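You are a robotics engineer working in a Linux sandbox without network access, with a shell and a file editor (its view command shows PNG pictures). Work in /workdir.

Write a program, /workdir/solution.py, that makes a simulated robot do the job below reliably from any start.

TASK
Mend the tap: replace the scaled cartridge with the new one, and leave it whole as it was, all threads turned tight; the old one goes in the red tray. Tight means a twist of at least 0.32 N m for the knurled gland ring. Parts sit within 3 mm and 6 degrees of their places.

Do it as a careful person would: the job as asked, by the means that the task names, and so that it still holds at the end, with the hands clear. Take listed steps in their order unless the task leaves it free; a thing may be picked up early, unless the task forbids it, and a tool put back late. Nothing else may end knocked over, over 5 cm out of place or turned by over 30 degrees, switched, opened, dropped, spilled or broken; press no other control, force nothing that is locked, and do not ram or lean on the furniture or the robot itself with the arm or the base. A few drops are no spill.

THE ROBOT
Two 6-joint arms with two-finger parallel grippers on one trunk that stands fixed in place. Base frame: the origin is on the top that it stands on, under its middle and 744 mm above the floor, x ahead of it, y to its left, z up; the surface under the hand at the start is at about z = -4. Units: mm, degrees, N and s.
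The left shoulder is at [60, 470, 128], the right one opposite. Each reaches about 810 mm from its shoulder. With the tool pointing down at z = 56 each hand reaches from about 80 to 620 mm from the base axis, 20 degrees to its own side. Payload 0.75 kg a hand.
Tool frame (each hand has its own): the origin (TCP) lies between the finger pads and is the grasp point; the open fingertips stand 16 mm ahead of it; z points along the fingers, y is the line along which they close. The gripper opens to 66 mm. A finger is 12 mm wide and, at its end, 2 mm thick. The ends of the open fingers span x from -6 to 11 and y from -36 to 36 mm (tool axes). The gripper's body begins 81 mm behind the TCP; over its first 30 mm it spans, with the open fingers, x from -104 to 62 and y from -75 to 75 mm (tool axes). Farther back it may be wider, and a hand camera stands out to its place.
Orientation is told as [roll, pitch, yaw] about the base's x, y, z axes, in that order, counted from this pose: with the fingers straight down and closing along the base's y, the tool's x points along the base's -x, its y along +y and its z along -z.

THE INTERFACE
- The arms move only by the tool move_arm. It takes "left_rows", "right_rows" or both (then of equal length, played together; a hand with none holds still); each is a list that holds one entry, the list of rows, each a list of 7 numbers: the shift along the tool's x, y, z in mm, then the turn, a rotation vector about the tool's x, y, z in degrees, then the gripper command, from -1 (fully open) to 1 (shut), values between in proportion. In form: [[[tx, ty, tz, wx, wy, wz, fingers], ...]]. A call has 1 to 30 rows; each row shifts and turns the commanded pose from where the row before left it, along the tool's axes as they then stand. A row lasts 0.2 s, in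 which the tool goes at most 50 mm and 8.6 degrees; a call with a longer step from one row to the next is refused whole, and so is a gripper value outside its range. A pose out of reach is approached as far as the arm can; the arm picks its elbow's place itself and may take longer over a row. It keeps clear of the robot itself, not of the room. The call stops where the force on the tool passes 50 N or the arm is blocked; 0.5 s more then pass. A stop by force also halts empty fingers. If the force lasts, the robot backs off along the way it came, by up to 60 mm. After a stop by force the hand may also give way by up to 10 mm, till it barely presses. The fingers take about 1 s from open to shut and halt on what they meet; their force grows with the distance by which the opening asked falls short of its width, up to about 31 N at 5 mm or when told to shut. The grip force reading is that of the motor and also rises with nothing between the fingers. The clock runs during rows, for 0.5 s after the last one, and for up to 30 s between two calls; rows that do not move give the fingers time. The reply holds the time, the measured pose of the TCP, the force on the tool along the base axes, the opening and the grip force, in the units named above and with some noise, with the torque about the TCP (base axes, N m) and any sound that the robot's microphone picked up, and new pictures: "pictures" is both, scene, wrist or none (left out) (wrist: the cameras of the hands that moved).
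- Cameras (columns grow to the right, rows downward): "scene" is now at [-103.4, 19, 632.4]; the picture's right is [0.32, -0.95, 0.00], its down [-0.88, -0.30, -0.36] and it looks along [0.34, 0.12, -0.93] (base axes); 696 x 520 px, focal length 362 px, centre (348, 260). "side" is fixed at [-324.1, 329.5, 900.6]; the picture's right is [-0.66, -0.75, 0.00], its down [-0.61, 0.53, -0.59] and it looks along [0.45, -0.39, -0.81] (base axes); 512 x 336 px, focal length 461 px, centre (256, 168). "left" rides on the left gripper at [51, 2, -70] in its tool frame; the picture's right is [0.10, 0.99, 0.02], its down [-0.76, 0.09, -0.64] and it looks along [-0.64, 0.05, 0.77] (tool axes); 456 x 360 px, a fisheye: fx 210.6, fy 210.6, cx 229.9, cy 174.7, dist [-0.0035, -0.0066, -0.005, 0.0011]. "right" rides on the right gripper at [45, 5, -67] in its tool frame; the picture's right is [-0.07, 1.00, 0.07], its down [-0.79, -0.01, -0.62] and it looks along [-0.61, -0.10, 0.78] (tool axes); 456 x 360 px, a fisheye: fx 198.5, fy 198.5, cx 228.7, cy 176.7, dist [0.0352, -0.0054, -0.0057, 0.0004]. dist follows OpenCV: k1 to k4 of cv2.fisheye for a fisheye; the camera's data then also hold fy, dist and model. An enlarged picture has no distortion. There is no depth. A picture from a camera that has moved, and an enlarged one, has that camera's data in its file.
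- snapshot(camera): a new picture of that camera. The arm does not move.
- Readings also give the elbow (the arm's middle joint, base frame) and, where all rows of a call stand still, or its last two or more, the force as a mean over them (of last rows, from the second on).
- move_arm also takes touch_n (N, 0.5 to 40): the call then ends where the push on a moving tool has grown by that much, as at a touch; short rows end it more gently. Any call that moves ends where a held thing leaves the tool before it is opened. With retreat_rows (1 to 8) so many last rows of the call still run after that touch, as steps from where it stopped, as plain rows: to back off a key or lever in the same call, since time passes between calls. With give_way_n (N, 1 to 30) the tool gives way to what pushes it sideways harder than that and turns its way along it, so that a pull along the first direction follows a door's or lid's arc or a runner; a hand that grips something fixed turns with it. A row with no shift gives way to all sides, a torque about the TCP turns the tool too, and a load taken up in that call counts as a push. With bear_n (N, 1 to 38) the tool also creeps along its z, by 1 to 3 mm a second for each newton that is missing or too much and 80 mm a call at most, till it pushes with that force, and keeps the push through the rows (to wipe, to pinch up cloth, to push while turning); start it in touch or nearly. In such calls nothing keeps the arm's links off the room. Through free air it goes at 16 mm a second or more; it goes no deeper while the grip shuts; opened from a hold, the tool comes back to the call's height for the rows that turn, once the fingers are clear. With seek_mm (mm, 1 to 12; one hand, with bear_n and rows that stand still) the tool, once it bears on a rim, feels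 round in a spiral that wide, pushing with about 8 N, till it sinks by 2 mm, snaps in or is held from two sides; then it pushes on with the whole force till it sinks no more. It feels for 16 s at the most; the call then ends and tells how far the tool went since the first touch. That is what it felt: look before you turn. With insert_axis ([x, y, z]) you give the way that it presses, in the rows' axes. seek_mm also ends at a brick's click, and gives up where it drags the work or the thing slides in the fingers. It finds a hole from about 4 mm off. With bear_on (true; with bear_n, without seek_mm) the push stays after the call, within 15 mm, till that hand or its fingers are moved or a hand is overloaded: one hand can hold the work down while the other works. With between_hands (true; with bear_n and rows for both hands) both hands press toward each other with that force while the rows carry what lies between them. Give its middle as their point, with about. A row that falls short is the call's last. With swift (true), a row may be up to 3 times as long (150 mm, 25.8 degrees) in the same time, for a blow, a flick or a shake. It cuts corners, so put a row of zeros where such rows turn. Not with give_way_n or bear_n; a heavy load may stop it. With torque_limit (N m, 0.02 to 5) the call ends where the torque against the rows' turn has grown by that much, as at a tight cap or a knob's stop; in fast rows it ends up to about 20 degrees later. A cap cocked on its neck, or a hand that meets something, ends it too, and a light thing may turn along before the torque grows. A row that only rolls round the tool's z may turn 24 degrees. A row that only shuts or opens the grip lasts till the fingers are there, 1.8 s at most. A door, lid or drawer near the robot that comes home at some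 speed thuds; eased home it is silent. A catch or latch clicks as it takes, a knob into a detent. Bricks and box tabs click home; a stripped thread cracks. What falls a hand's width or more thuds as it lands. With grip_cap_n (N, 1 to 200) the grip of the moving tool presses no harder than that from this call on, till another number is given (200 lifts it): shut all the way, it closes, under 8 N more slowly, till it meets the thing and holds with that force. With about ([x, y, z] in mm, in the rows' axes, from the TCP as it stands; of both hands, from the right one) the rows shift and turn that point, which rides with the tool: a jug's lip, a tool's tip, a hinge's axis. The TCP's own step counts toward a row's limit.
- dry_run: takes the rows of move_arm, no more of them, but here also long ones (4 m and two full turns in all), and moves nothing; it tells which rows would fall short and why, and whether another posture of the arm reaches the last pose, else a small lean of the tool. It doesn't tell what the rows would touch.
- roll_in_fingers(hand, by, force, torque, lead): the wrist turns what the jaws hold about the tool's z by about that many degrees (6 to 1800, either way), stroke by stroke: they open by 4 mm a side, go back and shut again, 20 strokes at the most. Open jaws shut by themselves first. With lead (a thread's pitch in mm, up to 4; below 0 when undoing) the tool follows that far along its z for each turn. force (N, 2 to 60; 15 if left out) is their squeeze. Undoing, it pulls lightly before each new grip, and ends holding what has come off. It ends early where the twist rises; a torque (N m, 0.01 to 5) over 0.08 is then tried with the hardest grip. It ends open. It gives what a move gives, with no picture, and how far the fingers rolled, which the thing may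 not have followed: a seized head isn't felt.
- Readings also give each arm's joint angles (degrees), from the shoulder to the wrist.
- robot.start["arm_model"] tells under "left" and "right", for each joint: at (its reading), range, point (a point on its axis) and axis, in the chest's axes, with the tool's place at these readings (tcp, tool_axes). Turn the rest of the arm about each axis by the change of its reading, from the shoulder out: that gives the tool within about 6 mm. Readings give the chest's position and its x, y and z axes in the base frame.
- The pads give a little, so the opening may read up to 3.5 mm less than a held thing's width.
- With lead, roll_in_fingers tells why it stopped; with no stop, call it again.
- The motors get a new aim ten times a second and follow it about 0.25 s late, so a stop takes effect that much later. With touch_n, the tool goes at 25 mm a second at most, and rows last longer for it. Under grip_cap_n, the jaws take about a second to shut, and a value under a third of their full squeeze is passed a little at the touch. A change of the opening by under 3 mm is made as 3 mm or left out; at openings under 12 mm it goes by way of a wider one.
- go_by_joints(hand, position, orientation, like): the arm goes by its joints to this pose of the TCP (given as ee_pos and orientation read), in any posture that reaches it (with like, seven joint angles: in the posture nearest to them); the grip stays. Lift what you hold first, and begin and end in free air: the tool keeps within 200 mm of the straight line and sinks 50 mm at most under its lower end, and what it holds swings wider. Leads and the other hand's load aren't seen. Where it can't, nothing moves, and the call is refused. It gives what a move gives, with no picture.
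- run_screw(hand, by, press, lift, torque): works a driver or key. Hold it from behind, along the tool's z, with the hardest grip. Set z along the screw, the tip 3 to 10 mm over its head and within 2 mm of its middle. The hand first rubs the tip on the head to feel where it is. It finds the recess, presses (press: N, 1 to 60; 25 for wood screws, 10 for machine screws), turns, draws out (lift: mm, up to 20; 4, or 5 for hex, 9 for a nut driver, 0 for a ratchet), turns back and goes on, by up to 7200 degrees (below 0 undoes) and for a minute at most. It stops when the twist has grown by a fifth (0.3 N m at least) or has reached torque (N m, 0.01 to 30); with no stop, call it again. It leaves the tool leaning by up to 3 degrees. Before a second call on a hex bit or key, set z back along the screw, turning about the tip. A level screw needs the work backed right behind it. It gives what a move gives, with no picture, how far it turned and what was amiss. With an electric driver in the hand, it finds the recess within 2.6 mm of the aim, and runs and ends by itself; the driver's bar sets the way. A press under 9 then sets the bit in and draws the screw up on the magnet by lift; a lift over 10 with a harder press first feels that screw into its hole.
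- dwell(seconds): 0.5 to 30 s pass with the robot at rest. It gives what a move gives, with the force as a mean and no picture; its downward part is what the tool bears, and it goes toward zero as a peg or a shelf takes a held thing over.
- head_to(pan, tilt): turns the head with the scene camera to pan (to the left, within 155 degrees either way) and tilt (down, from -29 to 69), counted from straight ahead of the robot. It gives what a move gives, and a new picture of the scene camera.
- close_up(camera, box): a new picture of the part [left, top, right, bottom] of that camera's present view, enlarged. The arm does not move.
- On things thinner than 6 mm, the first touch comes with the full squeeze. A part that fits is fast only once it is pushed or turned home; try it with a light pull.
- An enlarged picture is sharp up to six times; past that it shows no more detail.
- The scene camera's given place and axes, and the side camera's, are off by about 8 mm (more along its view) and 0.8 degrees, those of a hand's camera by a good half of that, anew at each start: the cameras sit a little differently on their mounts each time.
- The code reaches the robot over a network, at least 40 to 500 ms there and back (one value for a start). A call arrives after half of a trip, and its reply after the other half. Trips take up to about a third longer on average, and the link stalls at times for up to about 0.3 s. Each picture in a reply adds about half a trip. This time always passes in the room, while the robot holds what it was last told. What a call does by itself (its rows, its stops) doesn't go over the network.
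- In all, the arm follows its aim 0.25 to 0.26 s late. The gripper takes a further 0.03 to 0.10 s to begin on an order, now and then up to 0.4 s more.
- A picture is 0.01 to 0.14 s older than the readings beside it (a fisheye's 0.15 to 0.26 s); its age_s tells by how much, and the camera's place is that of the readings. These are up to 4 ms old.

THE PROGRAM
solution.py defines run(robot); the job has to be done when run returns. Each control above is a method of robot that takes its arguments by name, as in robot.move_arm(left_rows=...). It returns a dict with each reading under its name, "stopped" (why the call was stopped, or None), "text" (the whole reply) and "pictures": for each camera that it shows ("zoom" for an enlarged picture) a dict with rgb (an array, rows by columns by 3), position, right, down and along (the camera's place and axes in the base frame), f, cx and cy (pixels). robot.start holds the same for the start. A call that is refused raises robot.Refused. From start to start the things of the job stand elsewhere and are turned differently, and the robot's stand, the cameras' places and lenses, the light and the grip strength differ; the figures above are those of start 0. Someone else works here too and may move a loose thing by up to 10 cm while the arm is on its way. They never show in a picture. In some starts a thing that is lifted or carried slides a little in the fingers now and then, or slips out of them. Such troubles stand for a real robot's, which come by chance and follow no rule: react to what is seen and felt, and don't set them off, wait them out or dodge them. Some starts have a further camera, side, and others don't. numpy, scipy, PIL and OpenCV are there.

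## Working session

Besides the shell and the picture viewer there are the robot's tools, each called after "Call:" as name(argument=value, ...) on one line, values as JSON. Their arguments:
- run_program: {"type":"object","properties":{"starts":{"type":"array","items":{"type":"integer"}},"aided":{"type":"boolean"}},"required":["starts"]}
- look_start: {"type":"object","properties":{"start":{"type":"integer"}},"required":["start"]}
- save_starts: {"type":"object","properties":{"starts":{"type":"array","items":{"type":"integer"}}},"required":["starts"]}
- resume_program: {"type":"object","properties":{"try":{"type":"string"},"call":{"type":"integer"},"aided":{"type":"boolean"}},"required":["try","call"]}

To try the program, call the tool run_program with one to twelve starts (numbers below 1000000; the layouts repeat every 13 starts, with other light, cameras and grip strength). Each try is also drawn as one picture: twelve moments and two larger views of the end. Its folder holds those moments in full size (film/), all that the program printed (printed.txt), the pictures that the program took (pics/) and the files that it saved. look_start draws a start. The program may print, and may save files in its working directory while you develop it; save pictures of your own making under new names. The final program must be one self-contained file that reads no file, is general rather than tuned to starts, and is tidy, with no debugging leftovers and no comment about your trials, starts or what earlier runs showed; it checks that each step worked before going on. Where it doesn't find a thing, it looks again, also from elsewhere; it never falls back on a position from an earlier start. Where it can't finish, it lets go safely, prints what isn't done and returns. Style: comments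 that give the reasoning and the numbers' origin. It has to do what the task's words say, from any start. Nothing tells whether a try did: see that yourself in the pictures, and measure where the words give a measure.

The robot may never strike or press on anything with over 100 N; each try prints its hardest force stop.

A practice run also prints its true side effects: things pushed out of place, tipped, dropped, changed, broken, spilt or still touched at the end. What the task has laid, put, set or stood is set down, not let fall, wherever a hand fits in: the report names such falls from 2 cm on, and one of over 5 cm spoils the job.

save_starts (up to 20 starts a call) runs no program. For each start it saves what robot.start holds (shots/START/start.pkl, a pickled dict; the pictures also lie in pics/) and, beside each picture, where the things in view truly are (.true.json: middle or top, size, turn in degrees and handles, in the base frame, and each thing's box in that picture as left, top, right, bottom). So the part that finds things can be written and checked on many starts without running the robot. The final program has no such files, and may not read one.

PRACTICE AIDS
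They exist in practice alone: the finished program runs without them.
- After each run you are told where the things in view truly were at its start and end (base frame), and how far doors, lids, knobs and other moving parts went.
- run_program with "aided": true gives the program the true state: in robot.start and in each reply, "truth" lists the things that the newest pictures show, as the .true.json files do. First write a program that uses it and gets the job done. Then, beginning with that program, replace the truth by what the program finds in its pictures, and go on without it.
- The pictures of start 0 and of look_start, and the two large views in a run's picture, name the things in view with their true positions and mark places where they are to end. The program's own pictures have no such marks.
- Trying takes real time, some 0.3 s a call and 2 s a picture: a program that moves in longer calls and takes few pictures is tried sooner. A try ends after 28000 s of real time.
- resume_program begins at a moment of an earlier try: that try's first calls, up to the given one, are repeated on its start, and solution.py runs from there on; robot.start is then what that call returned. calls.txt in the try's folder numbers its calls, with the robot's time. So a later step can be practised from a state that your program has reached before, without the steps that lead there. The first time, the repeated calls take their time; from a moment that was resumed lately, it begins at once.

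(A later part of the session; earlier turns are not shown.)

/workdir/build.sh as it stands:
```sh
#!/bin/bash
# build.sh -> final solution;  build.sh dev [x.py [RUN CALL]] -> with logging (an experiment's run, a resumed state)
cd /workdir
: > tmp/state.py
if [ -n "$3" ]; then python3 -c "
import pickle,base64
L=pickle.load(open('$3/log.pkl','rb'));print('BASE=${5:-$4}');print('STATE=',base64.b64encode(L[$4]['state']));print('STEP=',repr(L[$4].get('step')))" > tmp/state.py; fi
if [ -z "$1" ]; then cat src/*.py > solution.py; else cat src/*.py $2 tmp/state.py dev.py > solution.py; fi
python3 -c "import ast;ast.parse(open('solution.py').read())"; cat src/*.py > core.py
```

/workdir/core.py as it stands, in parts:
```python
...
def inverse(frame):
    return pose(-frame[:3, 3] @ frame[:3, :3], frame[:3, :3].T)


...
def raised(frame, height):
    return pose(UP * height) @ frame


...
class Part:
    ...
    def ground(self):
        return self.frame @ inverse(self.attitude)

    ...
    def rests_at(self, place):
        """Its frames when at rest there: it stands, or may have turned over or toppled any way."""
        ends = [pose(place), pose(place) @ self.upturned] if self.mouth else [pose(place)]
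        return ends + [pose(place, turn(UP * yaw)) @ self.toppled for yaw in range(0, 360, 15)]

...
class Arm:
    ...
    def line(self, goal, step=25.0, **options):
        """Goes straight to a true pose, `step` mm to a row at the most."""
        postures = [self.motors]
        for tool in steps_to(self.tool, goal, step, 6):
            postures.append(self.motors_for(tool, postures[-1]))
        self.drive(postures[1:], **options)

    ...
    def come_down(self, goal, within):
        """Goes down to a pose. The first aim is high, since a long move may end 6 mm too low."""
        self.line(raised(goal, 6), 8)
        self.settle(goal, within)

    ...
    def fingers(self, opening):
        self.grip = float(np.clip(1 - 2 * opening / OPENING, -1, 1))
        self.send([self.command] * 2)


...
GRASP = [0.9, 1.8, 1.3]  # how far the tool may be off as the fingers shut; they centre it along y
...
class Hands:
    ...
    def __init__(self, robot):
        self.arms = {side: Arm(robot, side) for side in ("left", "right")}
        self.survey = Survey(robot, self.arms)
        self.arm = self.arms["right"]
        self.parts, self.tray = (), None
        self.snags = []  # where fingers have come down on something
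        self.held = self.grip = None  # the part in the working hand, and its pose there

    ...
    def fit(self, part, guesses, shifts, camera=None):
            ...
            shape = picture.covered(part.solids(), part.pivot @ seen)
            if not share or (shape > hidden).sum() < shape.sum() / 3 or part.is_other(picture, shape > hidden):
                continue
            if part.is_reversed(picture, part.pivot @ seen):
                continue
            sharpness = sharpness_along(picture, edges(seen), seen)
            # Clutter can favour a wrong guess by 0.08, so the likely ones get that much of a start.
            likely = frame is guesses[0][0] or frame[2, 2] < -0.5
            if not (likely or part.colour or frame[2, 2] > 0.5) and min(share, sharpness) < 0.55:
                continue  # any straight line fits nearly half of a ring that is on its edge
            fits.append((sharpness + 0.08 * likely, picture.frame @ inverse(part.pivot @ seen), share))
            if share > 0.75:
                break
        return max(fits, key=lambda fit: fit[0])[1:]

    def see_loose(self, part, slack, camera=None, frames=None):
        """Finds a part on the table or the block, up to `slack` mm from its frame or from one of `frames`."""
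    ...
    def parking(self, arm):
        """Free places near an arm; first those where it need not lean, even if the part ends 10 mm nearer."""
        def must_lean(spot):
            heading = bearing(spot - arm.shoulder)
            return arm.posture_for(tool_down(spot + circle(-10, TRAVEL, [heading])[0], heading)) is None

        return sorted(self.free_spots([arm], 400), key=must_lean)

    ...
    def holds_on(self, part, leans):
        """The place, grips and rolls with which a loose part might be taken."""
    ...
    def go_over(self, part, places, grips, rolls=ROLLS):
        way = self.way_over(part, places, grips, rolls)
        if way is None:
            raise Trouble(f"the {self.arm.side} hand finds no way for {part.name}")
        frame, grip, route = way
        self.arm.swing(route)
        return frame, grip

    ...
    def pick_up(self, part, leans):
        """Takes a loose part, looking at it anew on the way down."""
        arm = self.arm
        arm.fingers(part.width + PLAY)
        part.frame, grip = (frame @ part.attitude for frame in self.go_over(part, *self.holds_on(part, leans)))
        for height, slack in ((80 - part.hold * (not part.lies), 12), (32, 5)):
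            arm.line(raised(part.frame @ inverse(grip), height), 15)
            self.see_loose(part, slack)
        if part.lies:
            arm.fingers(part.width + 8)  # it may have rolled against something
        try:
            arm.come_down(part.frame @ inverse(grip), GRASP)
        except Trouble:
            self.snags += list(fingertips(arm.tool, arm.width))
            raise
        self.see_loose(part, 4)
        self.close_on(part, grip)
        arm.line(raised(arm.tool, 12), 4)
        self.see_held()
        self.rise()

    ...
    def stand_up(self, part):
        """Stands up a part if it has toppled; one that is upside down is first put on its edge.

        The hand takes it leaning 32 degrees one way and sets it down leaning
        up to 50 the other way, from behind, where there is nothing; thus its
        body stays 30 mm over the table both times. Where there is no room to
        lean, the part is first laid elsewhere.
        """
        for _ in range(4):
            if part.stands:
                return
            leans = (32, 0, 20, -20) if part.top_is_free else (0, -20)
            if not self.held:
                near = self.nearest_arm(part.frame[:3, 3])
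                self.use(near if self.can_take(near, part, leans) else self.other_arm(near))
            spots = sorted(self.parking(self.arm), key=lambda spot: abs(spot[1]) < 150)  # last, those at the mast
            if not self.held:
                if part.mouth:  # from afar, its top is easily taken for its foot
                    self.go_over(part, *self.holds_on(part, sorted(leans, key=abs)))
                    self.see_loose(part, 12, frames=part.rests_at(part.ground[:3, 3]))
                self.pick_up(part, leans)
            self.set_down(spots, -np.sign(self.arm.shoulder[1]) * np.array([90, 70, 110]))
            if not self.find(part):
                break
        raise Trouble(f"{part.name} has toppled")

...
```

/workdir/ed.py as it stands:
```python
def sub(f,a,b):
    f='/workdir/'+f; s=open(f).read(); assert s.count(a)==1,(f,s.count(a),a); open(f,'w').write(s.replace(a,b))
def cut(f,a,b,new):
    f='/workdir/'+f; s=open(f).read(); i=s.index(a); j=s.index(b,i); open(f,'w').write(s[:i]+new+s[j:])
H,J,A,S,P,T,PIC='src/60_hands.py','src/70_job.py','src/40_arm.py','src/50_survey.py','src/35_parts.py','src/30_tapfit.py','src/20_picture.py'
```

```bash
cd /workdir && cat src/40_arm.py
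```

```text
# ---------------------------------------------------------------- an arm

JOINTS = [0, 1, 3, 4, 5, 6]  # the third of the seven readings is no joint
OPENING, UPPER_ARM = 66.0, 300.0
DRAWN_IN = [-21, 92, 0, 109]  # the middle joints with the hand upright, 230 mm out and 330 mm high
HARDEST = 45.0  # N as read; the robot stops itself at 50
STIFFNESS = np.array([0.75, 4.6, 4.0, 0.18, 0.65, 0.18])  # N m per degree that a motor trails
# As measured in pictures, the hand is a cross: the fingers' rail, a housing, the camera, and the wrist behind.
HAND = np.vstack([lattice((-35, 30), (-76, 76), (-103, -68)), lattice((-114, -35), (-34, 34), (-135, -95)),
                  lattice((30, 72), (-25, 25), (-92, -58)), lattice((-32, 32), (-32, 32), (-250, -103))])
MAST_FOOT, MAST_AXIS = UP * 100, unit([-1, 0, 3])  # it leans back from its motor, which stands on the origin


def room_at_mast(tools):
    """The hand's least distance in these poses from the head's mast (32 mm thick) and its motor (70 mm)."""
    points = np.vstack([carry(tool, HAND) for tool in tools]) - MAST_FOOT
    from_motor = np.maximum(length(points[:, :2]) - 35, points[:, 2] - 20)
    from_mast = length(points - np.outer(np.maximum(points @ MAST_AXIS, 0), MAST_AXIS)) - 16
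    return min(from_motor.min(), from_mast.min())


class Arm:
    """Moves one hand to true poses.

    The true joint angles are the motors' plus `offsets`, which the survey
    finds. Friction lets each motor trail its command by up to a degree; these
    lags are learnt for both directions and added to the commands.
    """

    def __init__(self, robot, side):
        self.robot, self.side = robot, side
        model, chest = robot.start["arm_model"][side], np.array(robot.start["chest position"])
        # The left arm's readings are mirrored; counted this way, both arms are alike.
        self.signs = np.array([-1, 1, 1, -1, 1, -1]) if side == "left" else np.ones(6)
        self.at = np.array(model["at"])[JOINTS] * self.signs
        self.ranges = np.array(model["range"])[JOINTS]
        self.points = np.array(model["point"])[JOINTS] + chest
        self.axes = unit(np.array(model["axis"])[JOINTS]) * self.signs[:, None]
        self.tool_at = pose(model["tcp"] + chest,
                            Rotation.from_matrix(np.array(model["tool_axes"]).T).as_matrix())
        self.shoulder = self.points[1]
        self.offsets = np.zeros(6)
        # First values of the lags in degrees, as measured in free air: with gravity, and against the motion.
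        self.sag = np.array([0, -0.9, 0, 0, -0.2, 0])
        self.friction = np.array([0.1, 0.85, 0.4, 0.14, 0.25, 0.25])
        self.grip, self.last_sound = -1.0, ""
        self.note(robot.start)
        self.command = self.read
        self.lens = robot.start["pictures"][side]
        self.told_mount = inverse(self.read) @ told_frame(self.lens)
        self.mount = self.told_mount

    def chain(self, angles):
        """The tool's pose at these joint angles, and its change per degree of each."""
        frame, points, axes = np.eye(4), [], []
        for point, axis, angle in zip(self.points, self.axes, angles - self.at):
            points.append(carry(frame, point))
            axes.append(frame[:3, :3] @ axis)
            spin = turn(axis * angle)
            frame = frame @ pose(point - spin @ point, spin)
        tool = frame @ self.tool_at
        return tool, np.hstack([np.radians(np.cross(axes, tool[:3, 3] - points)), axes]).T

    def solve(self, goal, angles):
        """Joint angles near `angles` that give the pose, or None."""
        for _ in range(40):
            tool, rates = self.chain(angles)
            miss = np.r_[goal[:3, 3] - tool[:3, 3], turn_vector(goal @ inverse(tool))]
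            if abs(miss).max() < 1e-3:
                return angles
            step = np.linalg.lstsq(rates, miss, rcond=1e-4)[0]
            angles = angles + step * min(1, 25 / abs(step).max())
        return None

    def motors_for(self, goal, near):
        angles = self.solve(goal, near + self.offsets)
        if angles is None:
            raise Trouble(f"the {self.side} hand cannot reach {goal[:3, 3].round()}")
        return angles - self.offsets

    @property
    def tool(self):
        return self.chain(self.motors + self.offsets)[0]

    def note(self, reply):
        """Takes in this arm's readings from a reply."""
        def reading(name):
            return np.array(reply[f"{self.side}_{name}"], float)

        axes = Rotation.from_euler("xyz", reading("orientation"), degrees=True).as_matrix()
        self.read = pose(reading("ee_pos"), axes @ FINGERS_DOWN)
        told = reading("joint angles")[JOINTS] * self.signs
        solved = self.solve(self.read, told)  # the pose is read more finely than the angles
        self.motors = told if solved is None else solved
        self.force, self.torque = reading("force"), reading("ft_torque")
        self.width = float(reading("gripper_width"))
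        self.stopped, self.text = reply["stopped"], reply["text"]
        self.last_sound = "".join(line for line in self.text.splitlines() if "heard" in line) or self.last_sound

    def rows(self, commands):
        steps = [inverse(last) @ command for last, command in zip([self.command, *commands], commands)]
        return {f"{self.side}_rows": [[[*s[:3, 3].tolist(), *turn_vector(s).tolist(), self.grip] for s in steps]]}

    def send(self, commands, **options):
        """Runs through commanded poses, one to a row, till a call is stopped."""
        for first in range(0, len(commands), 30):
            batch = commands[first:first + 30]
            self.note(self.robot.move_arm(**self.rows(batch), **options))
            self.command = batch[-1]
            if self.stopped:
                self.command = self.read
                if "torque_limit" in options and "torque" in self.stopped:
                    return
                raise (Overload if "passed its limit" in self.stopped else Trouble)(self.stopped)
            if "out of reach" in self.text:
                self.by_joints(self.read, self.motors)
                raise Trouble(f"the {self.side} arm fell short")

    def drive(self, postures, load=None, **options):
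        """Runs through motor angles, one posture to a row, leading each joint by its lag.

        `load` is the upward force in N that the tool is to exert; it is given,
        be it 0, whenever the tool touches something.
        """
        extra = self.chain(postures[-1])[1][2] * np.degrees(1e-3) * (load or 0) / STIFFNESS
        ways, commands = np.zeros(6), []
        for last, posture in zip([self.motors, *postures], postures):
            ways = np.clip(ways + (posture - last) / 0.2, -1, 1)
            commands.append(self.chain(posture + self.sag + ways * self.friction + extra)[0])
        # Under a heavy load the last command lies more than one row away.
        self.send(steps_to(self.command, commands[0], 45, 8)[:-1] + commands + commands[-1:], **options)
        if load is None and not self.stopped:
            short = np.clip(postures[-1] - self.motors, -1, 1)
            self.sag = self.sag + 0.25 * short
            self.friction = np.maximum(self.friction + 0.12 * short * ways, 0)

    def line(self, goal, step=25.0, **options):
        """Goes straight to a true pose, `step` mm to a row at the most."""
        postures = [self.motors]
        for tool in steps_to(self.tool, goal, step, 6):
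            postures.append(self.motors_for(tool, postures[-1]))
        self.drive(postures[1:], **options)

    def posture_for(self, goal):
        """Motor angles for a true pose, with the elbow up and clear of the joints' ends; or None."""
        heading = bearing(carry(goal, [0, 0, -200]) - self.shoulder)  # of the wrist
        roll = wrapped(heading + 90 - bearing(goal[:3, 1]))
        angles = self.solve(goal, np.array([heading, 10, 100, 0, 70, roll]))
        if angles is None:
            return None
        motors = wrapped(angles - self.offsets)
        inside = (motors > self.ranges[:, 0] + 5).all() and (motors < self.ranges[:, 1] - 5).all()
        # A straight elbow or wrist cannot be steered, and the room may end just beyond the left arm's stand.
        outboard = UPPER_ARM * np.sin(np.radians(motors[:2])).prod() * (self.side == "left")
        return motors if inside and motors[2] > 32 and motors[4] > 15 and outboard < 125 else None

    def swing(self, route):
        """Goes from posture to posture by turning all joints evenly, in rows of up to 30 mm and 7 degrees."""
        postures = [self.motors]
        for end in route:
            start = postures[-1]
            tools = [self.chain(angles)[0] for angles in np.linspace(start, end, 9)]
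            steps = [inverse(first) @ last for first, last in zip(tools, tools[1:])]
            count = int(8 * max(max(length(s[:3, 3]) / 30, length(turn_vector(s)) / 7) for s in steps)) + 1
            shares = np.r_[0.3, np.arange(1, count), count - 0.3, count] / count  # eased at both ends
            postures += [start + share * (end - start) for share in shares]
        self.drive(postures[1:])

    def can_run(self, postures):
        """Asks the robot whether it would keep clear of itself on the way through these postures."""
        paces = [12, 40, 40, 40, 40, 40]  # degrees to a row; such chords of the swing are 2 mm off its arc
        tools = [self.chain(angles)[0] for last, posture in zip([self.motors, *postures], postures)
                 for angles in np.linspace(last, posture, int((abs(posture - last) / paces).max()) + 2)[1:]]
        return "fall short" not in self.robot.dry_run(**self.rows(tools))["text"]

    def routes(self, posture):
        """Lists of postures that lead to another one.

        The arm turns in whichever of the two is nearer or higher, clear of the
        leaflet. The wrist rolls on the way, or, to get past the head's mast,
        afterwards or first. Failing that, the arm draws in further.
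        """
        def exposure(angles):
            way = self.chain(angles)[0][:3, 3] - self.shoulder
            return length(way[:2]) - way[2]

        now = self.motors
        for first, last in ((now, posture), (now, np.r_[posture[:5], now[5]]), (np.r_[now[:5], posture[5]], posture)):
            inner, outer = sorted([first, last], key=exposure)
            stops = [now, first, np.r_[outer[0], inner[1:]], last, posture]
            yield [stop for before, stop in zip(stops, stops[1:]) if stop is not before]
        yield [np.r_[end[0], DRAWN_IN, end[5]] for end in (now, posture)] + [posture]

    def room_on(self, route):
        """The least room at the mast along a route; over 15 mm, more is no better."""
        stages = [np.linspace(last, posture, int(abs(posture - last).max() / 6) + 2)[1:]
                  for last, posture in zip([self.motors, *route], route)]
        return min(room_at_mast([self.chain(angles + self.offsets)[0] for angles in np.vstack(stages)]), 15)

    def clear_route(self, posture, *onward, room=5):
        """A route with that much room, since the robot's own check leaves none; or None."""
        room = min(room, room_at_mast([self.tool]) - 1)
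        return next((route for route in self.routes(posture)
                     if self.room_on(route) >= room and self.can_run([*route, *onward])), None)

    def go_to(self, goal):
        """Swings to a pose in the open. The robot's check cuts corners, so its no is not final."""
        routes = sorted(self.routes(self.posture_for(goal)), key=self.room_on, reverse=True)
        self.swing(next(filter(self.can_run, routes), routes[0]))

    def settle(self, goal, within):
        """Corrects the tool's place till it is `within` so many mm along its axes.

        Each move scatters by about 0.8 mm, so the bounds widen from try to try.
        """
        for ease in np.linspace(1, 2.5, 12):
            if length(carry(inverse(goal), self.tool[:3, 3]) / within) < ease:
                return
            if self.force[2] > 22:  # friction alone reads up to 15 N
                raise Trouble(f"the {self.side} hand has landed on something")
            self.line(goal, 3.0)

    def come_down(self, goal, within):
        """Goes down to a pose. The first aim is high, since a long move may end 6 mm too low."""
        self.line(raised(goal, 6), 8)
        self.settle(goal, within)

    def rock(self, shift):
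        """Rocks the tool to and fro, which lets a tight fit creep under a steady push or pull."""
        self.send([pose(shift * way) @ self.command for way in [1, 1, -1, -1] * 2 + [0]])

    def roll_to(self, angle, pace, **options):
        """Turns the wrist alone, `pace` degrees to a row at the most."""
        way = angle - self.motors[5]
        rolls = np.linspace(0, way, int(abs(way) / pace) + 2)[1:]
        self.send([self.command @ pose(axes=turn(UP * roll)) for roll in rolls], **options)

    def push(self, goal, most, step=1.5):
        """Works the tool up or down to a pose, or till a snap; gives the way left.

        The force asked of the soft joints grows while the tool does not advance,
        up to `most` N. Friction takes a part of that, and the reading caps it.
        """
        way = np.sign(goal[2, 3] - self.tool[2, 3])
        force = 0.0
        with contextlib.suppress(Overload):
            for _ in range(80):
                before = self.tool[2, 3]
                left = (goal[2, 3] - before) * way
                if left < 0.4 or force > most or length(self.force) > HARDEST or "snap" in self.text:
                    break
                self.line(raised(goal, -way * max(left - step, 0)), 2.0, load=way * force)
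                gained = (self.tool[2, 3] - before) * way
                force = max(0.0, force + min(3.0, 3.0 * (0.7 * step - gained)))
        return (goal[2, 3] - self.tool[2, 3]) * way

    def by_joints(self, goal, posture):
        """Goes to a pose as the motors read it; afterwards the commanded pose is known."""
        angles = Rotation.from_matrix(goal[:3, :3] @ FINGERS_DOWN).as_euler("xyz", degrees=True)
        readings = np.insert(posture * self.signs, 2, 0)
        self.note(self.robot.go_by_joints(hand=self.side, position=goal[:3, 3].tolist(),
                                          orientation=angles.tolist(), like=readings.tolist()))
        self.command = self.read if self.stopped else goal

    def fingers(self, opening):
        self.grip = float(np.clip(1 - 2 * opening / OPENING, -1, 1))
        self.send([self.command] * 2)
```

```bash
cd /workdir && sed -n 95,175p src/20_picture.py && cat x22.py
```

```text
    shares = np.linspace(0.05, 0.95, count)[:, None]
    return first + shares * (last - first), np.tile(unit(last - first), (count, 1))


def joined(edges):
    return [np.vstack(column) for column in zip(*edges)]


def edge_normals(picture, points, tangents, frame):
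    pixels = picture.pixels(points, frame)
    along = unit(picture.pixels(points + 0.1 * tangents, frame) - pixels)
    return pixels, np.c_[-along[:, 1], along[:, 0]]


def nearby_edges(image, pixels, normals, reach):
    """The outermost clear edge within `reach` pixels along each normal, and its steepness."""
    steps = np.arange(reach + 1, -reach - 1.01, -0.5)
    values = sample(image, pixels[:, None] + normals[:, None] * steps[:, None])
    slopes = 2 * ndimage.gaussian_filter1d(values, 1.5, axis=1, order=1)
    slopes = length(slopes) if image.ndim == 3 else slopes
    clear = slopes[:, 1:-1] >= (0.4 if image.ndim == 3 else 1) * slopes[:, 1:-1].max(1, keepdims=True)
    best = (clear & (slopes[:, 1:-1] >= slopes[:, 2:])).argmax(1) + 1
    before, peak, after = (slopes[np.arange(len(best)), best + k] for k in (-1, 0, 1))
    fraction = np.clip((before - after) / (2 * (before - 2 * peak + after) - 1e-9), -1, 1)
    return pixels + normals * (steps[best] - 0.5 * fraction)[:, None], peak


def sharpness_along(picture, edges, frame):
    """How clear the picture's edges are right on the model's, from 0 to 1; a steepness of 0.1 is clear."""
    _, steepness = nearby_edges(picture.rgb, *edge_normals(picture, *edges, frame), 1.5)
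    return np.tanh(steepness / 0.1).mean()


def shift_onto(picture, image, edges, frame, shifts, gap):
    """Shifts the model by that one of `shifts` which gives most contrast across its edges."""
    points, tangents = edges
    if len(points) < 20:
        return frame
    _, normals = edge_normals(picture, points, tangents, frame)
    pixels = picture.pixels(points + shifts[:, None], frame)
    smooth = cv2.GaussianBlur(image, (0, 0), gap / 2)
    contrast = sample(smooth, pixels - gap * normals) - sample(smooth, pixels + gap * normals)
    contrast = length(contrast) if image.ndim == 3 else contrast
    scores = (np.tanh(2 * contrast) * picture.shows(pixels)).mean(1)
    return pose(-shifts[scores.argmax()]) @ frame


def fit_edges(picture, image, edges_from, frame, spreads, reaches):
    """Refines `frame`, which may be off by about `spreads` (shift and turn of the model).

    Gives the pose, its information matrix and the share of the edge points in
    view that lie close to the model.
    """
    total = np.zeros(6)
    for reach in reaches:
        points, tangents = edges_from(frame)
        if len(points) < 20:
            return frame, None, 0.0
        pixels, normals = edge_normals(picture, points, tangents, frame)
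        found, steepness = nearby_edges(image, pixels, normals, reach)
        use = picture.shows(pixels) & (steepness > 0.025)
        if use.sum() < 20:
            return frame, None, 0.0

        def misses(six):
            off = picture.pixels(points[use], nudge(six) @ frame) - found[use]
            return np.r_[(off * normals[use]).sum(1), (total + six) / spreads]

        # Gauss-Newton steps in which stray edges count ever less.
        six, count = np.zeros(6), use.sum()
        rates = np.array([misses(1e-3 * axis) - misses(six) for axis in np.eye(6)]).T / 1e-3
        for width in reach * np.array([1, 0.5, 0.3, 0.2, 0.2, 0.2]):
            miss = misses(six)
            weights = np.r_[1 / (1 + (miss[:count] / width) ** 2), np.ones(6)]
            information = rates.T * weights @ rates
            six = six - np.linalg.solve(information, rates.T @ (weights * miss))
        close = abs(misses(six)[:count]) < reach / 3
        frame, total = nudge(six) @ frame, total + six
    return frame, information, close.sum() / picture.shows(pixels).sum()



DEVTRIES = 5
def put(s, attitude, rolls):
    arm, part = s.arm, s.held
    ground, grip = s.go_over(part, s.parking(arm), [s.grip @ inverse(attitude)], rolls)
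    goal = ground @ attitude @ inverse(s.grip)
    arm.line(raised(goal, 20), 15); arm.line(raised(goal, 5), 5)
    arm.push(raised(goal, -9), 5)
    part.frame = ground @ attitude
    s.let_go(); s.rise()
    return ground
def overturn(s, part):
    s.use(s.nearest_arm(s.seat(part)))
    s.find(part); s.pick_up(part, [32])
    behind = -np.sign(s.arm.shoulder[1]) * np.array([90, 70, 110])
    part.frame = put(s, part.propped(-82), behind) @ part.toppled
    if not s.find(part): raise Trouble('lost')
    mark('on edge')
    s.go_over(part, *s.holds_on(part, [0]))
    s.see_loose(part, 12, frames=part.rests_at(part.ground[:3, 3]))
    s.pick_up(part, [-20, 0])
    slant = np.degrees(np.arctan2(s.grip[2, 0], -s.grip[2, 2]))
    part.frame = put(s, part.propped(slant + 30), ROLLS) @ part.upturned
    s.rest(s.arm)

DONE = set()
def with_overturn(step, key):
    def f(job):
        if key not in DONE:
            DONE.add(key)
            try: overturn(job, getattr(job, key))
            except Trouble as e:
                print('(overturn:', e, ')'); job.recover()
            mark(step.__name__)
        step(job)
    f.__name__ = step.__name__
    return f
STEPS[5] = (STEPS[5][0], with_overturn(Job.screw_ring, 'ring'))
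STEPS[6] = (STEPS[6][0], with_overturn(Job.push_knob, 'knob'))
```

```bash
cd /workdir && cat > e1.py <<'EOF'
from ed import *
sub(H,'''                if part.mouth:  # from afar, its top is easily taken for its foot
                    self.go_over(part, *self.holds_on(part, sorted(leans, key=abs)))
                    self.see_loose(part, 12, frames=part.rests_at(part.ground[:3, 3]))
''','')
sub(H,"min(share, sharpness) < 0.55:","min(share, sharpness) < 0.5:")
sub(H,'''        for height, slack in ((80 - part.hold * (not part.lies), 12), (32, 5)):
            arm.line(raised(part.frame @ inverse(grip), height), 15)
            self.see_loose(part, slack)
        if part.lies:
            arm.fingers(part.width + 8)  # it may have rolled against something
        try:
            arm.come_down(part.frame @ inverse(grip), GRASP)
''','''        try:
            for height, slack in ((80 - part.hold * (not part.lies), 12), (32, 5)):
                arm.line(raised(part.frame @ inverse(grip), height), 15)
                self.see_loose(part, slack)
            if part.lies and part.is_cartridge:
                arm.fingers(part.width + 8)  # it may have rolled against something
            arm.come_down(part.frame @ inverse(grip), GRASP)
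''')
sub(H,"# where fingers have come down on something","# where the fingers have failed to get down")
sub(H,'''            spots = sorted(self.parking(self.arm), key=lambda spot: abs(spot[1]) < 150)  # last, those at the mast
            if not self.held:
                self.pick_up''','''            spots = sorted(self.parking(self.arm), key=is_hemmed_in)
            if not self.held:
                self.pick_up''')
sub(H,'''        """
        for _ in range(4):
            if part.stands:''','''        """
        def is_hemmed_in(spot):  # by the mast or the leaflet
            return abs(spot[1]) < 150 or spot[0] > self.survey.tap[0, 3] + 50

        for _ in range(4):
            if part.stands:''')
EOF
python3 e1.py && ./build.sh dev x22.py && grep -n "snags" src/*.py
```

```text
src/60_hands.py:39:        self.snags = []  # where the fingers have failed to get down
src/60_hands.py:316:        things = [(snag, 0) for snag in self.snags]
src/60_hands.py:455:            self.snags += list(fingertips(arm.tool, arm.width))
src/70_job.py:130:        if filled and sum(self.in_tray(snag) for snag in self.snags) > 2:
```

Call:
run_program(starts=[3003,3004,3005,3006,3007,3008,3009,3010,3011,3012,3013,3014], aided=true)

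```text
start 3003: the program ran to its end; ended at 1306 s after 869 calls; force stops 0; side effects: none; picture: runs/089_start3003/film.png
truly, at the start (base frame, mm): new cartridge middle [110.0, -191.0, 28.0], turned -107.0 degrees; knurled gland ring middle [111.0, -55.0, 96.0], turned -99.0 degrees; blue tap knob middle [111.0, -55.0, 129.0], turned -99.0 degrees; red tray top [151.0, 264.0, 0.0], turned -98.0 degrees; leaflet middle [316.0, -243.0, 121.0], turned -82.0 degrees; red tray middle [151.0, 264.0, 11.0], turned -98.0 degrees
truly, at the end (base frame, mm): new cartridge middle [111.0, -54.0, 99.0], turned -71.0 degrees; knurled gland ring middle [111.0, -55.0, 96.0], turned 25.0 degrees; blue tap knob middle [111.0, -55.0, 129.0], turned -30.0 degrees; scaled cartridge middle [149.0, 262.0, 32.0], turned -171.0 degrees; red tray top [151.0, 264.0, 0.0], turned -98.0 degrees; leaflet middle [316.0, -243.0, 121.0], turned -82.0 degrees; red tray middle [151.0, 264.0, 11.0], turned -98.0 degrees
The tap is mended.

start 3004: the program ran to its end; ended at 1025 s after 970 calls; force stops 0; side effects: none; picture: runs/089_start3004/film.png
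truly, at the start (base frame, mm): new cartridge middle [67.0, -342.0, 23.0], turned -125.0 degrees; knurled gland ring middle [107.0, -121.0, 89.0], turned -99.0 degrees; blue tap knob middle [107.0, -121.0, 121.0], turned -99.0 degrees; red tray top [142.0, 188.0, -4.0], turned -80.0 degrees; leaflet middle [336.0, -167.0, 132.0], turned -92.0 degrees
truly, at the end (base frame, mm): new cartridge middle [107.0, -121.0, 92.0], turned -128.0 degrees; knurled gland ring middle [107.0, -121.0, 89.0], turned -32.0 degrees; blue tap knob middle [107.0, -121.0, 121.0], turned -34.0 degrees; scaled cartridge middle [140.0, 187.0, 27.0], turned 98.0 degrees; red tray top [142.0, 188.0, -4.0], turned -80.0 degrees; leaflet middle [336.0, -167.0, 132.0], turned -92.0 degrees; red tray middle [142.0, 188.0, 7.0], turned -80.0 degrees
(overturn: the gland ring is not where it was )
The tap is mended.

start 3005: the program ran to its end; ended at 1271 s after 815 calls; force stops 0; side effects: none; picture: runs/089_start3005/film.png
truly, at the start (base frame, mm): new cartridge middle [158.0, -313.0, 22.0], turned -94.0 degrees; knurled gland ring middle [137.0, -90.0, 88.0], turned 109.0 degrees; blue tap knob middle [137.0, -90.0, 119.0], turned -81.0 degrees; red tray top [48.0, 228.0, -6.0], turned -111.0 degrees; leaflet middle [358.0, -244.0, 125.0], turned -69.0 degrees
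truly, at the end (base frame, mm): new cartridge middle [137.0, -90.0, 90.0], turned -74.0 degrees; knurled gland ring middle [137.0, -90.0, 87.0], turned 28.0 degrees; blue tap knob middle [137.0, -90.0, 119.0], turned -56.0 degrees; scaled cartridge middle [43.0, 226.0, 26.0], turned -98.0 degrees; red tray top [48.0, 228.0, -6.0], turned -111.0 degrees; leaflet middle [358.0, -244.0, 125.0], turned -69.0 degrees; red tray middle [48.0, 228.0, 5.0], turned -111.0 degrees
The tap is mended.

start 3006: the program ran to its end; ended at 1226 s after 804 calls; force stops 0; side effects: none; picture: runs/089_start3006/film.png
truly, at the start (base frame, mm): new cartridge middle [49.0, -226.0, 31.0], turned -108.0 degrees; knurled gland ring middle [119.0, -40.0, 99.0], turned -63.0 degrees; blue tap knob middle [119.0, -40.0, 130.0], turned -97.0 degrees; red tray top [80.0, 187.0, 4.0], turned -81.0 degrees; leaflet middle [324.0, -73.0, 126.0], turned -104.0 degrees; red tray middle [80.0, 187.0, 15.0], turned -81.0 degrees
truly, at the end (base frame, mm): new cartridge middle [118.0, -39.0, 100.0], turned -114.0 degrees; knurled gland ring middle [119.0, -40.0, 98.0], turned -172.0 degrees; blue tap knob middle [119.0, -40.0, 130.0], turned -69.0 degrees; scaled cartridge middle [78.0, 186.0, 35.0], turned 58.0 degrees; red tray top [80.0, 187.0, 4.0], turned -81.0 degrees; leaflet middle [324.0, -73.0, 126.0], turned -104.0 degrees; red tray middle [80.0, 187.0, 15.0], turned -81.0 degrees
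The tap is mended.

start 3007: the program ran to its end; ended at 1310 s after 816 calls; force stops 0; side effects: none; picture: runs/089_start3007/film.png
truly, at the start (base frame, mm): new cartridge middle [5.0, -339.0, 23.0], turned -99.0 degrees; knurled gland ring middle [114.0, -108.0, 90.0], turned -91.0 degrees; blue tap knob middle [114.0, -108.0, 122.0], turned -91.0 degrees; red tray top [110.0, 204.0, -5.0], turned -86.0 degrees; leaflet middle [342.0, -169.0, 121.0], turned -84.0 degrees
truly, at the end (base frame, mm): new cartridge middle [114.0, -109.0, 93.0], turned -129.0 degrees; knurled gland ring middle [114.0, -108.0, 90.0], turned -77.0 degrees; blue tap knob middle [114.0, -108.0, 122.0], turned 10.0 degrees; scaled cartridge middle [106.0, 204.0, 27.0], turned 93.0 degrees; red tray top [110.0, 204.0, -5.0], turned -86.0 degrees; leaflet middle [342.0, -169.0, 121.0], turned -84.0 degrees; red tray middle [110.0, 204.0, 6.0], turned -86.0 degrees
The tap is mended.

start 3008: the program ran to its end; ended at 1200 s after 800 calls; force stops 0; side effects: none; picture: runs/089_start3008/film.png
truly, at the start (base frame, mm): new cartridge middle [36.0, -243.0, 24.0], turned -102.0 degrees; knurled gland ring middle [121.0, -21.0, 90.0], turned -5.0 degrees; blue tap knob middle [121.0, -21.0, 122.0], turned -99.0 degrees; red tray top [176.0, 265.0, -4.0], turned -109.0 degrees; leaflet middle [328.0, -225.0, 120.0], turned -85.0 degrees; red tray middle [176.0, 265.0, 7.0], turned -109.0 degrees
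truly, at the end (base frame, mm): new cartridge middle [122.0, -21.0, 93.0], turned -116.0 degrees; knurled gland ring middle [121.0, -21.0, 90.0], turned -100.0 degrees; blue tap knob middle [121.0, -21.0, 122.0], turned -91.0 degrees; scaled cartridge middle [175.0, 261.0, 28.0], turned -169.0 degrees; red tray top [177.0, 264.0, -4.0], turned -109.0 degrees; leaflet middle [328.0, -225.0, 120.0], turned -85.0 degrees; red tray middle [177.0, 264.0, 7.0], turned -109.0 degrees
The tap is mended.

start 3009: the program ran to its end; ended at 1663 s after 1073 calls; force stops 1, the hardest at 58 N; side effects: none; picture: runs/089_start3009/film.png
truly, at the start (base frame, mm): new cartridge middle [140.0, -357.0, 21.0], turned -61.0 degrees; knurled gland ring middle [116.0, -125.0, 87.0], turned -90.0 degrees; blue tap knob middle [116.0, -125.0, 118.0], turned -90.0 degrees; red tray top [92.0, 191.0, -5.0], turned -84.0 degrees; leaflet middle [369.0, -219.0, 133.0], turned -107.0 degrees
truly, at the end (base frame, mm): new cartridge middle [116.0, -125.0, 89.0], turned -40.0 degrees; knurled gland ring middle [116.0, -125.0, 87.0], turned 171.0 degrees; blue tap knob middle [116.0, -125.0, 118.0], turned 2.0 degrees; scaled cartridge middle [87.0, 190.0, 26.0], turned 93.0 degrees; red tray top [92.0, 191.0, -5.0], turned -84.0 degrees; leaflet middle [370.0, -219.0, 133.0], turned -106.0 degrees; red tray middle [92.0, 191.0, 6.0], turned -84.0 degrees
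58 pull_knob Trouble: stopped in row 4 (right hand): the held thing left the tool; the commanded pose is now the measured one
78 pull_knob Trouble: stopped in row 5 (right hand): the force on the tool passed its limit at 58 N (the readings are from after the stop); the commanded pose is now the measured one
(overturn: the gland ring is not where it was )
The tap is mended.

start 3010: the program ran to its end; ended at 1426 s after 805 calls; force stops 0; side effects: none; picture: runs/089_start3010/film.png
truly, at the start (base frame, mm): new cartridge middle [145.0, -345.0, 28.0], turned -105.0 degrees; knurled gland ring middle [130.0, -104.0, 96.0], turned -88.0 degrees; blue tap knob middle [130.0, -104.0, 129.0], turned -88.0 degrees; red tray top [188.0, 110.0, -1.0], turned -100.0 degrees; leaflet middle [363.0, -194.0, 123.0], turned -70.0 degrees
truly, at the end (base frame, mm): new cartridge middle [130.0, -104.0, 99.0], turned -81.0 degrees; knurled gland ring middle [130.0, -104.0, 96.0], turned 61.0 degrees; blue tap knob middle [130.0, -104.0, 129.0], turned -26.0 degrees; scaled cartridge middle [186.0, 110.0, 32.0], turned 85.0 degrees; red tray top [189.0, 109.0, -1.0], turned -100.0 degrees; leaflet middle [363.0, -194.0, 123.0], turned -70.0 degrees; red tray middle [189.0, 109.0, 10.0], turned -100.0 degrees
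The tap is mended.

start 3011: the program ran to its end; ended at 1027 s after 637 calls; force stops 0; side effects: cw gland on the floor; picture: runs/089_start3011/film.png
truly, at the start (base frame, mm): new cartridge middle [141.0, -292.0, 24.0], turned -99.0 degrees; knurled gland ring middle [119.0, -126.0, 89.0], turned 15.0 degrees; blue tap knob middle [119.0, -126.0, 119.0], turned -90.0 degrees; red tray top [80.0, 201.0, -3.0], turned -50.0 degrees; leaflet middle [379.0, -126.0, 123.0], turned -105.0 degrees
truly, at the end (base frame, mm): new cartridge middle [119.0, -127.0, 91.0], turned -87.0 degrees; knurled gland ring middle [140.0, -191.0, -739.0], turned 145.0 degrees; blue tap knob middle [52.0, -248.0, 5.0], turned -69.0 degrees; scaled cartridge middle [78.0, 202.0, 28.0], turned 90.0 degrees; red tray top [80.0, 200.0, -3.0], turned -50.0 degrees; leaflet middle [379.0, -126.0, 123.0], turned -105.0 degrees; red tray middle [80.0, 200.0, 9.0], turned -50.0 degrees
(overturn: stopped in row 9 (right hand): the held thing left the tool; the commanded pose is now the measured one )
472 screw_ring Trouble: the fingers missed the gland ring
528 screw_ring Trouble: the fingers missed the gland ring
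566 screw_ring Trouble: the gland ring is not where it was
600 screw_ring Trouble: the gland ring is not where it was
633 screw_ring Trouble: the gland ring is not where it was
Not done: screw the gland ring tight; press the knob on; leave the old cartridge in the red tray

start 3012: the program ran to its end; ended at 1332 s after 858 calls; force stops 0; side effects: none; picture: runs/089_start3012/film.png
truly, at the start (base frame, mm): new cartridge middle [63.0, -52.0, 26.0], turned -111.0 degrees; knurled gland ring middle [93.0, 119.0, 92.0], turned -154.0 degrees; blue tap knob middle [93.0, 119.0, 122.0], turned -105.0 degrees; red tray top [248.0, 371.0, -1.0], turned -137.0 degrees; red tray middle [248.0, 371.0, 11.0], turned -137.0 degrees
truly, at the end (base frame, mm): new cartridge middle [93.0, 118.0, 93.0], turned 163.0 degrees; knurled gland ring middle [93.0, 119.0, 90.0], turned -40.0 degrees; blue tap knob middle [93.0, 119.0, 122.0], turned 168.0 degrees; scaled cartridge middle [250.0, 366.0, 30.0], turned 114.0 degrees; red tray top [249.0, 370.0, -1.0], turned -137.0 degrees; red tray middle [249.0, 370.0, 11.0], turned -137.0 degrees; leaflet middle [283.0, -86.0, 122.0], turned -87.0 degrees
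406 screw_ring Trouble: the gland ring is not where it was
The tap is mended.

start 3013: the program ran to its end; ended at 1026 s after 735 calls; force stops 0; side effects: none; picture: runs/089_start3013/film.png
truly, at the start (base frame, mm): new cartridge middle [98.0, -253.0, 26.0], turned -66.0 degrees; knurled gland ring middle [139.0, -104.0, 92.0], turned -123.0 degrees; blue tap knob middle [139.0, -104.0, 122.0], turned -86.0 degrees; red tray top [125.0, 226.0, -1.0], turned -115.0 degrees; red tray middle [125.0, 226.0, 11.0], turned -115.0 degrees
truly, at the end (base frame, mm): new cartridge middle [139.0, -105.0, 93.0], turned -59.0 degrees; knurled gland ring middle [139.0, -104.0, 91.0], turned -82.0 degrees; blue tap knob middle [139.0, -104.0, 122.0], turned 25.0 degrees; scaled cartridge middle [120.0, 224.0, 30.0], turned 110.0 degrees; red tray top [125.0, 226.0, -1.0], turned -115.0 degrees; red tray middle [125.0, 226.0, 11.0], turned -115.0 degrees; leaflet middle [437.0, -69.0, 131.0], turned -69.0 degrees
(overturn: stopped in row 11 (right hand): the held thing left the tool; the commanded pose is now the measured one )
671 push_knob Trouble: the knob is not where it was
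The tap is mended.

start 3014: the program ran to its end; ended at 1407 s after 839 calls; force stops 0; side effects: none; picture: runs/089_start3014/film.png
truly, at the start (base frame, mm): new cartridge middle [177.0, -262.0, 30.0], turned -100.0 degrees; knurled gland ring middle [139.0, -121.0, 100.0], turned -27.0 degrees; blue tap knob middle [139.0, -121.0, 131.0], turned -88.0 degrees; red tray top [58.0, 172.0, 2.0], turned -86.0 degrees; leaflet middle [359.0, -267.0, 131.0], turned -89.0 degrees
truly, at the end (base frame, mm): new cartridge middle [139.0, -122.0, 101.0], turned -165.0 degrees; knurled gland ring middle [139.0, -121.0, 98.0], turned 11.0 degrees; blue tap knob middle [139.0, -121.0, 131.0], turned -56.0 degrees; scaled cartridge middle [51.0, 170.0, 34.0], turned 100.0 degrees; red tray top [58.0, 172.0, 2.0], turned -86.0 degrees; leaflet middle [359.0, -267.0, 131.0], turned -89.0 degrees
445 screw_ring Trouble: stopped in row 8 (right hand): the held thing left the tool; the commanded pose is now the measured one
The tap is mended.
```

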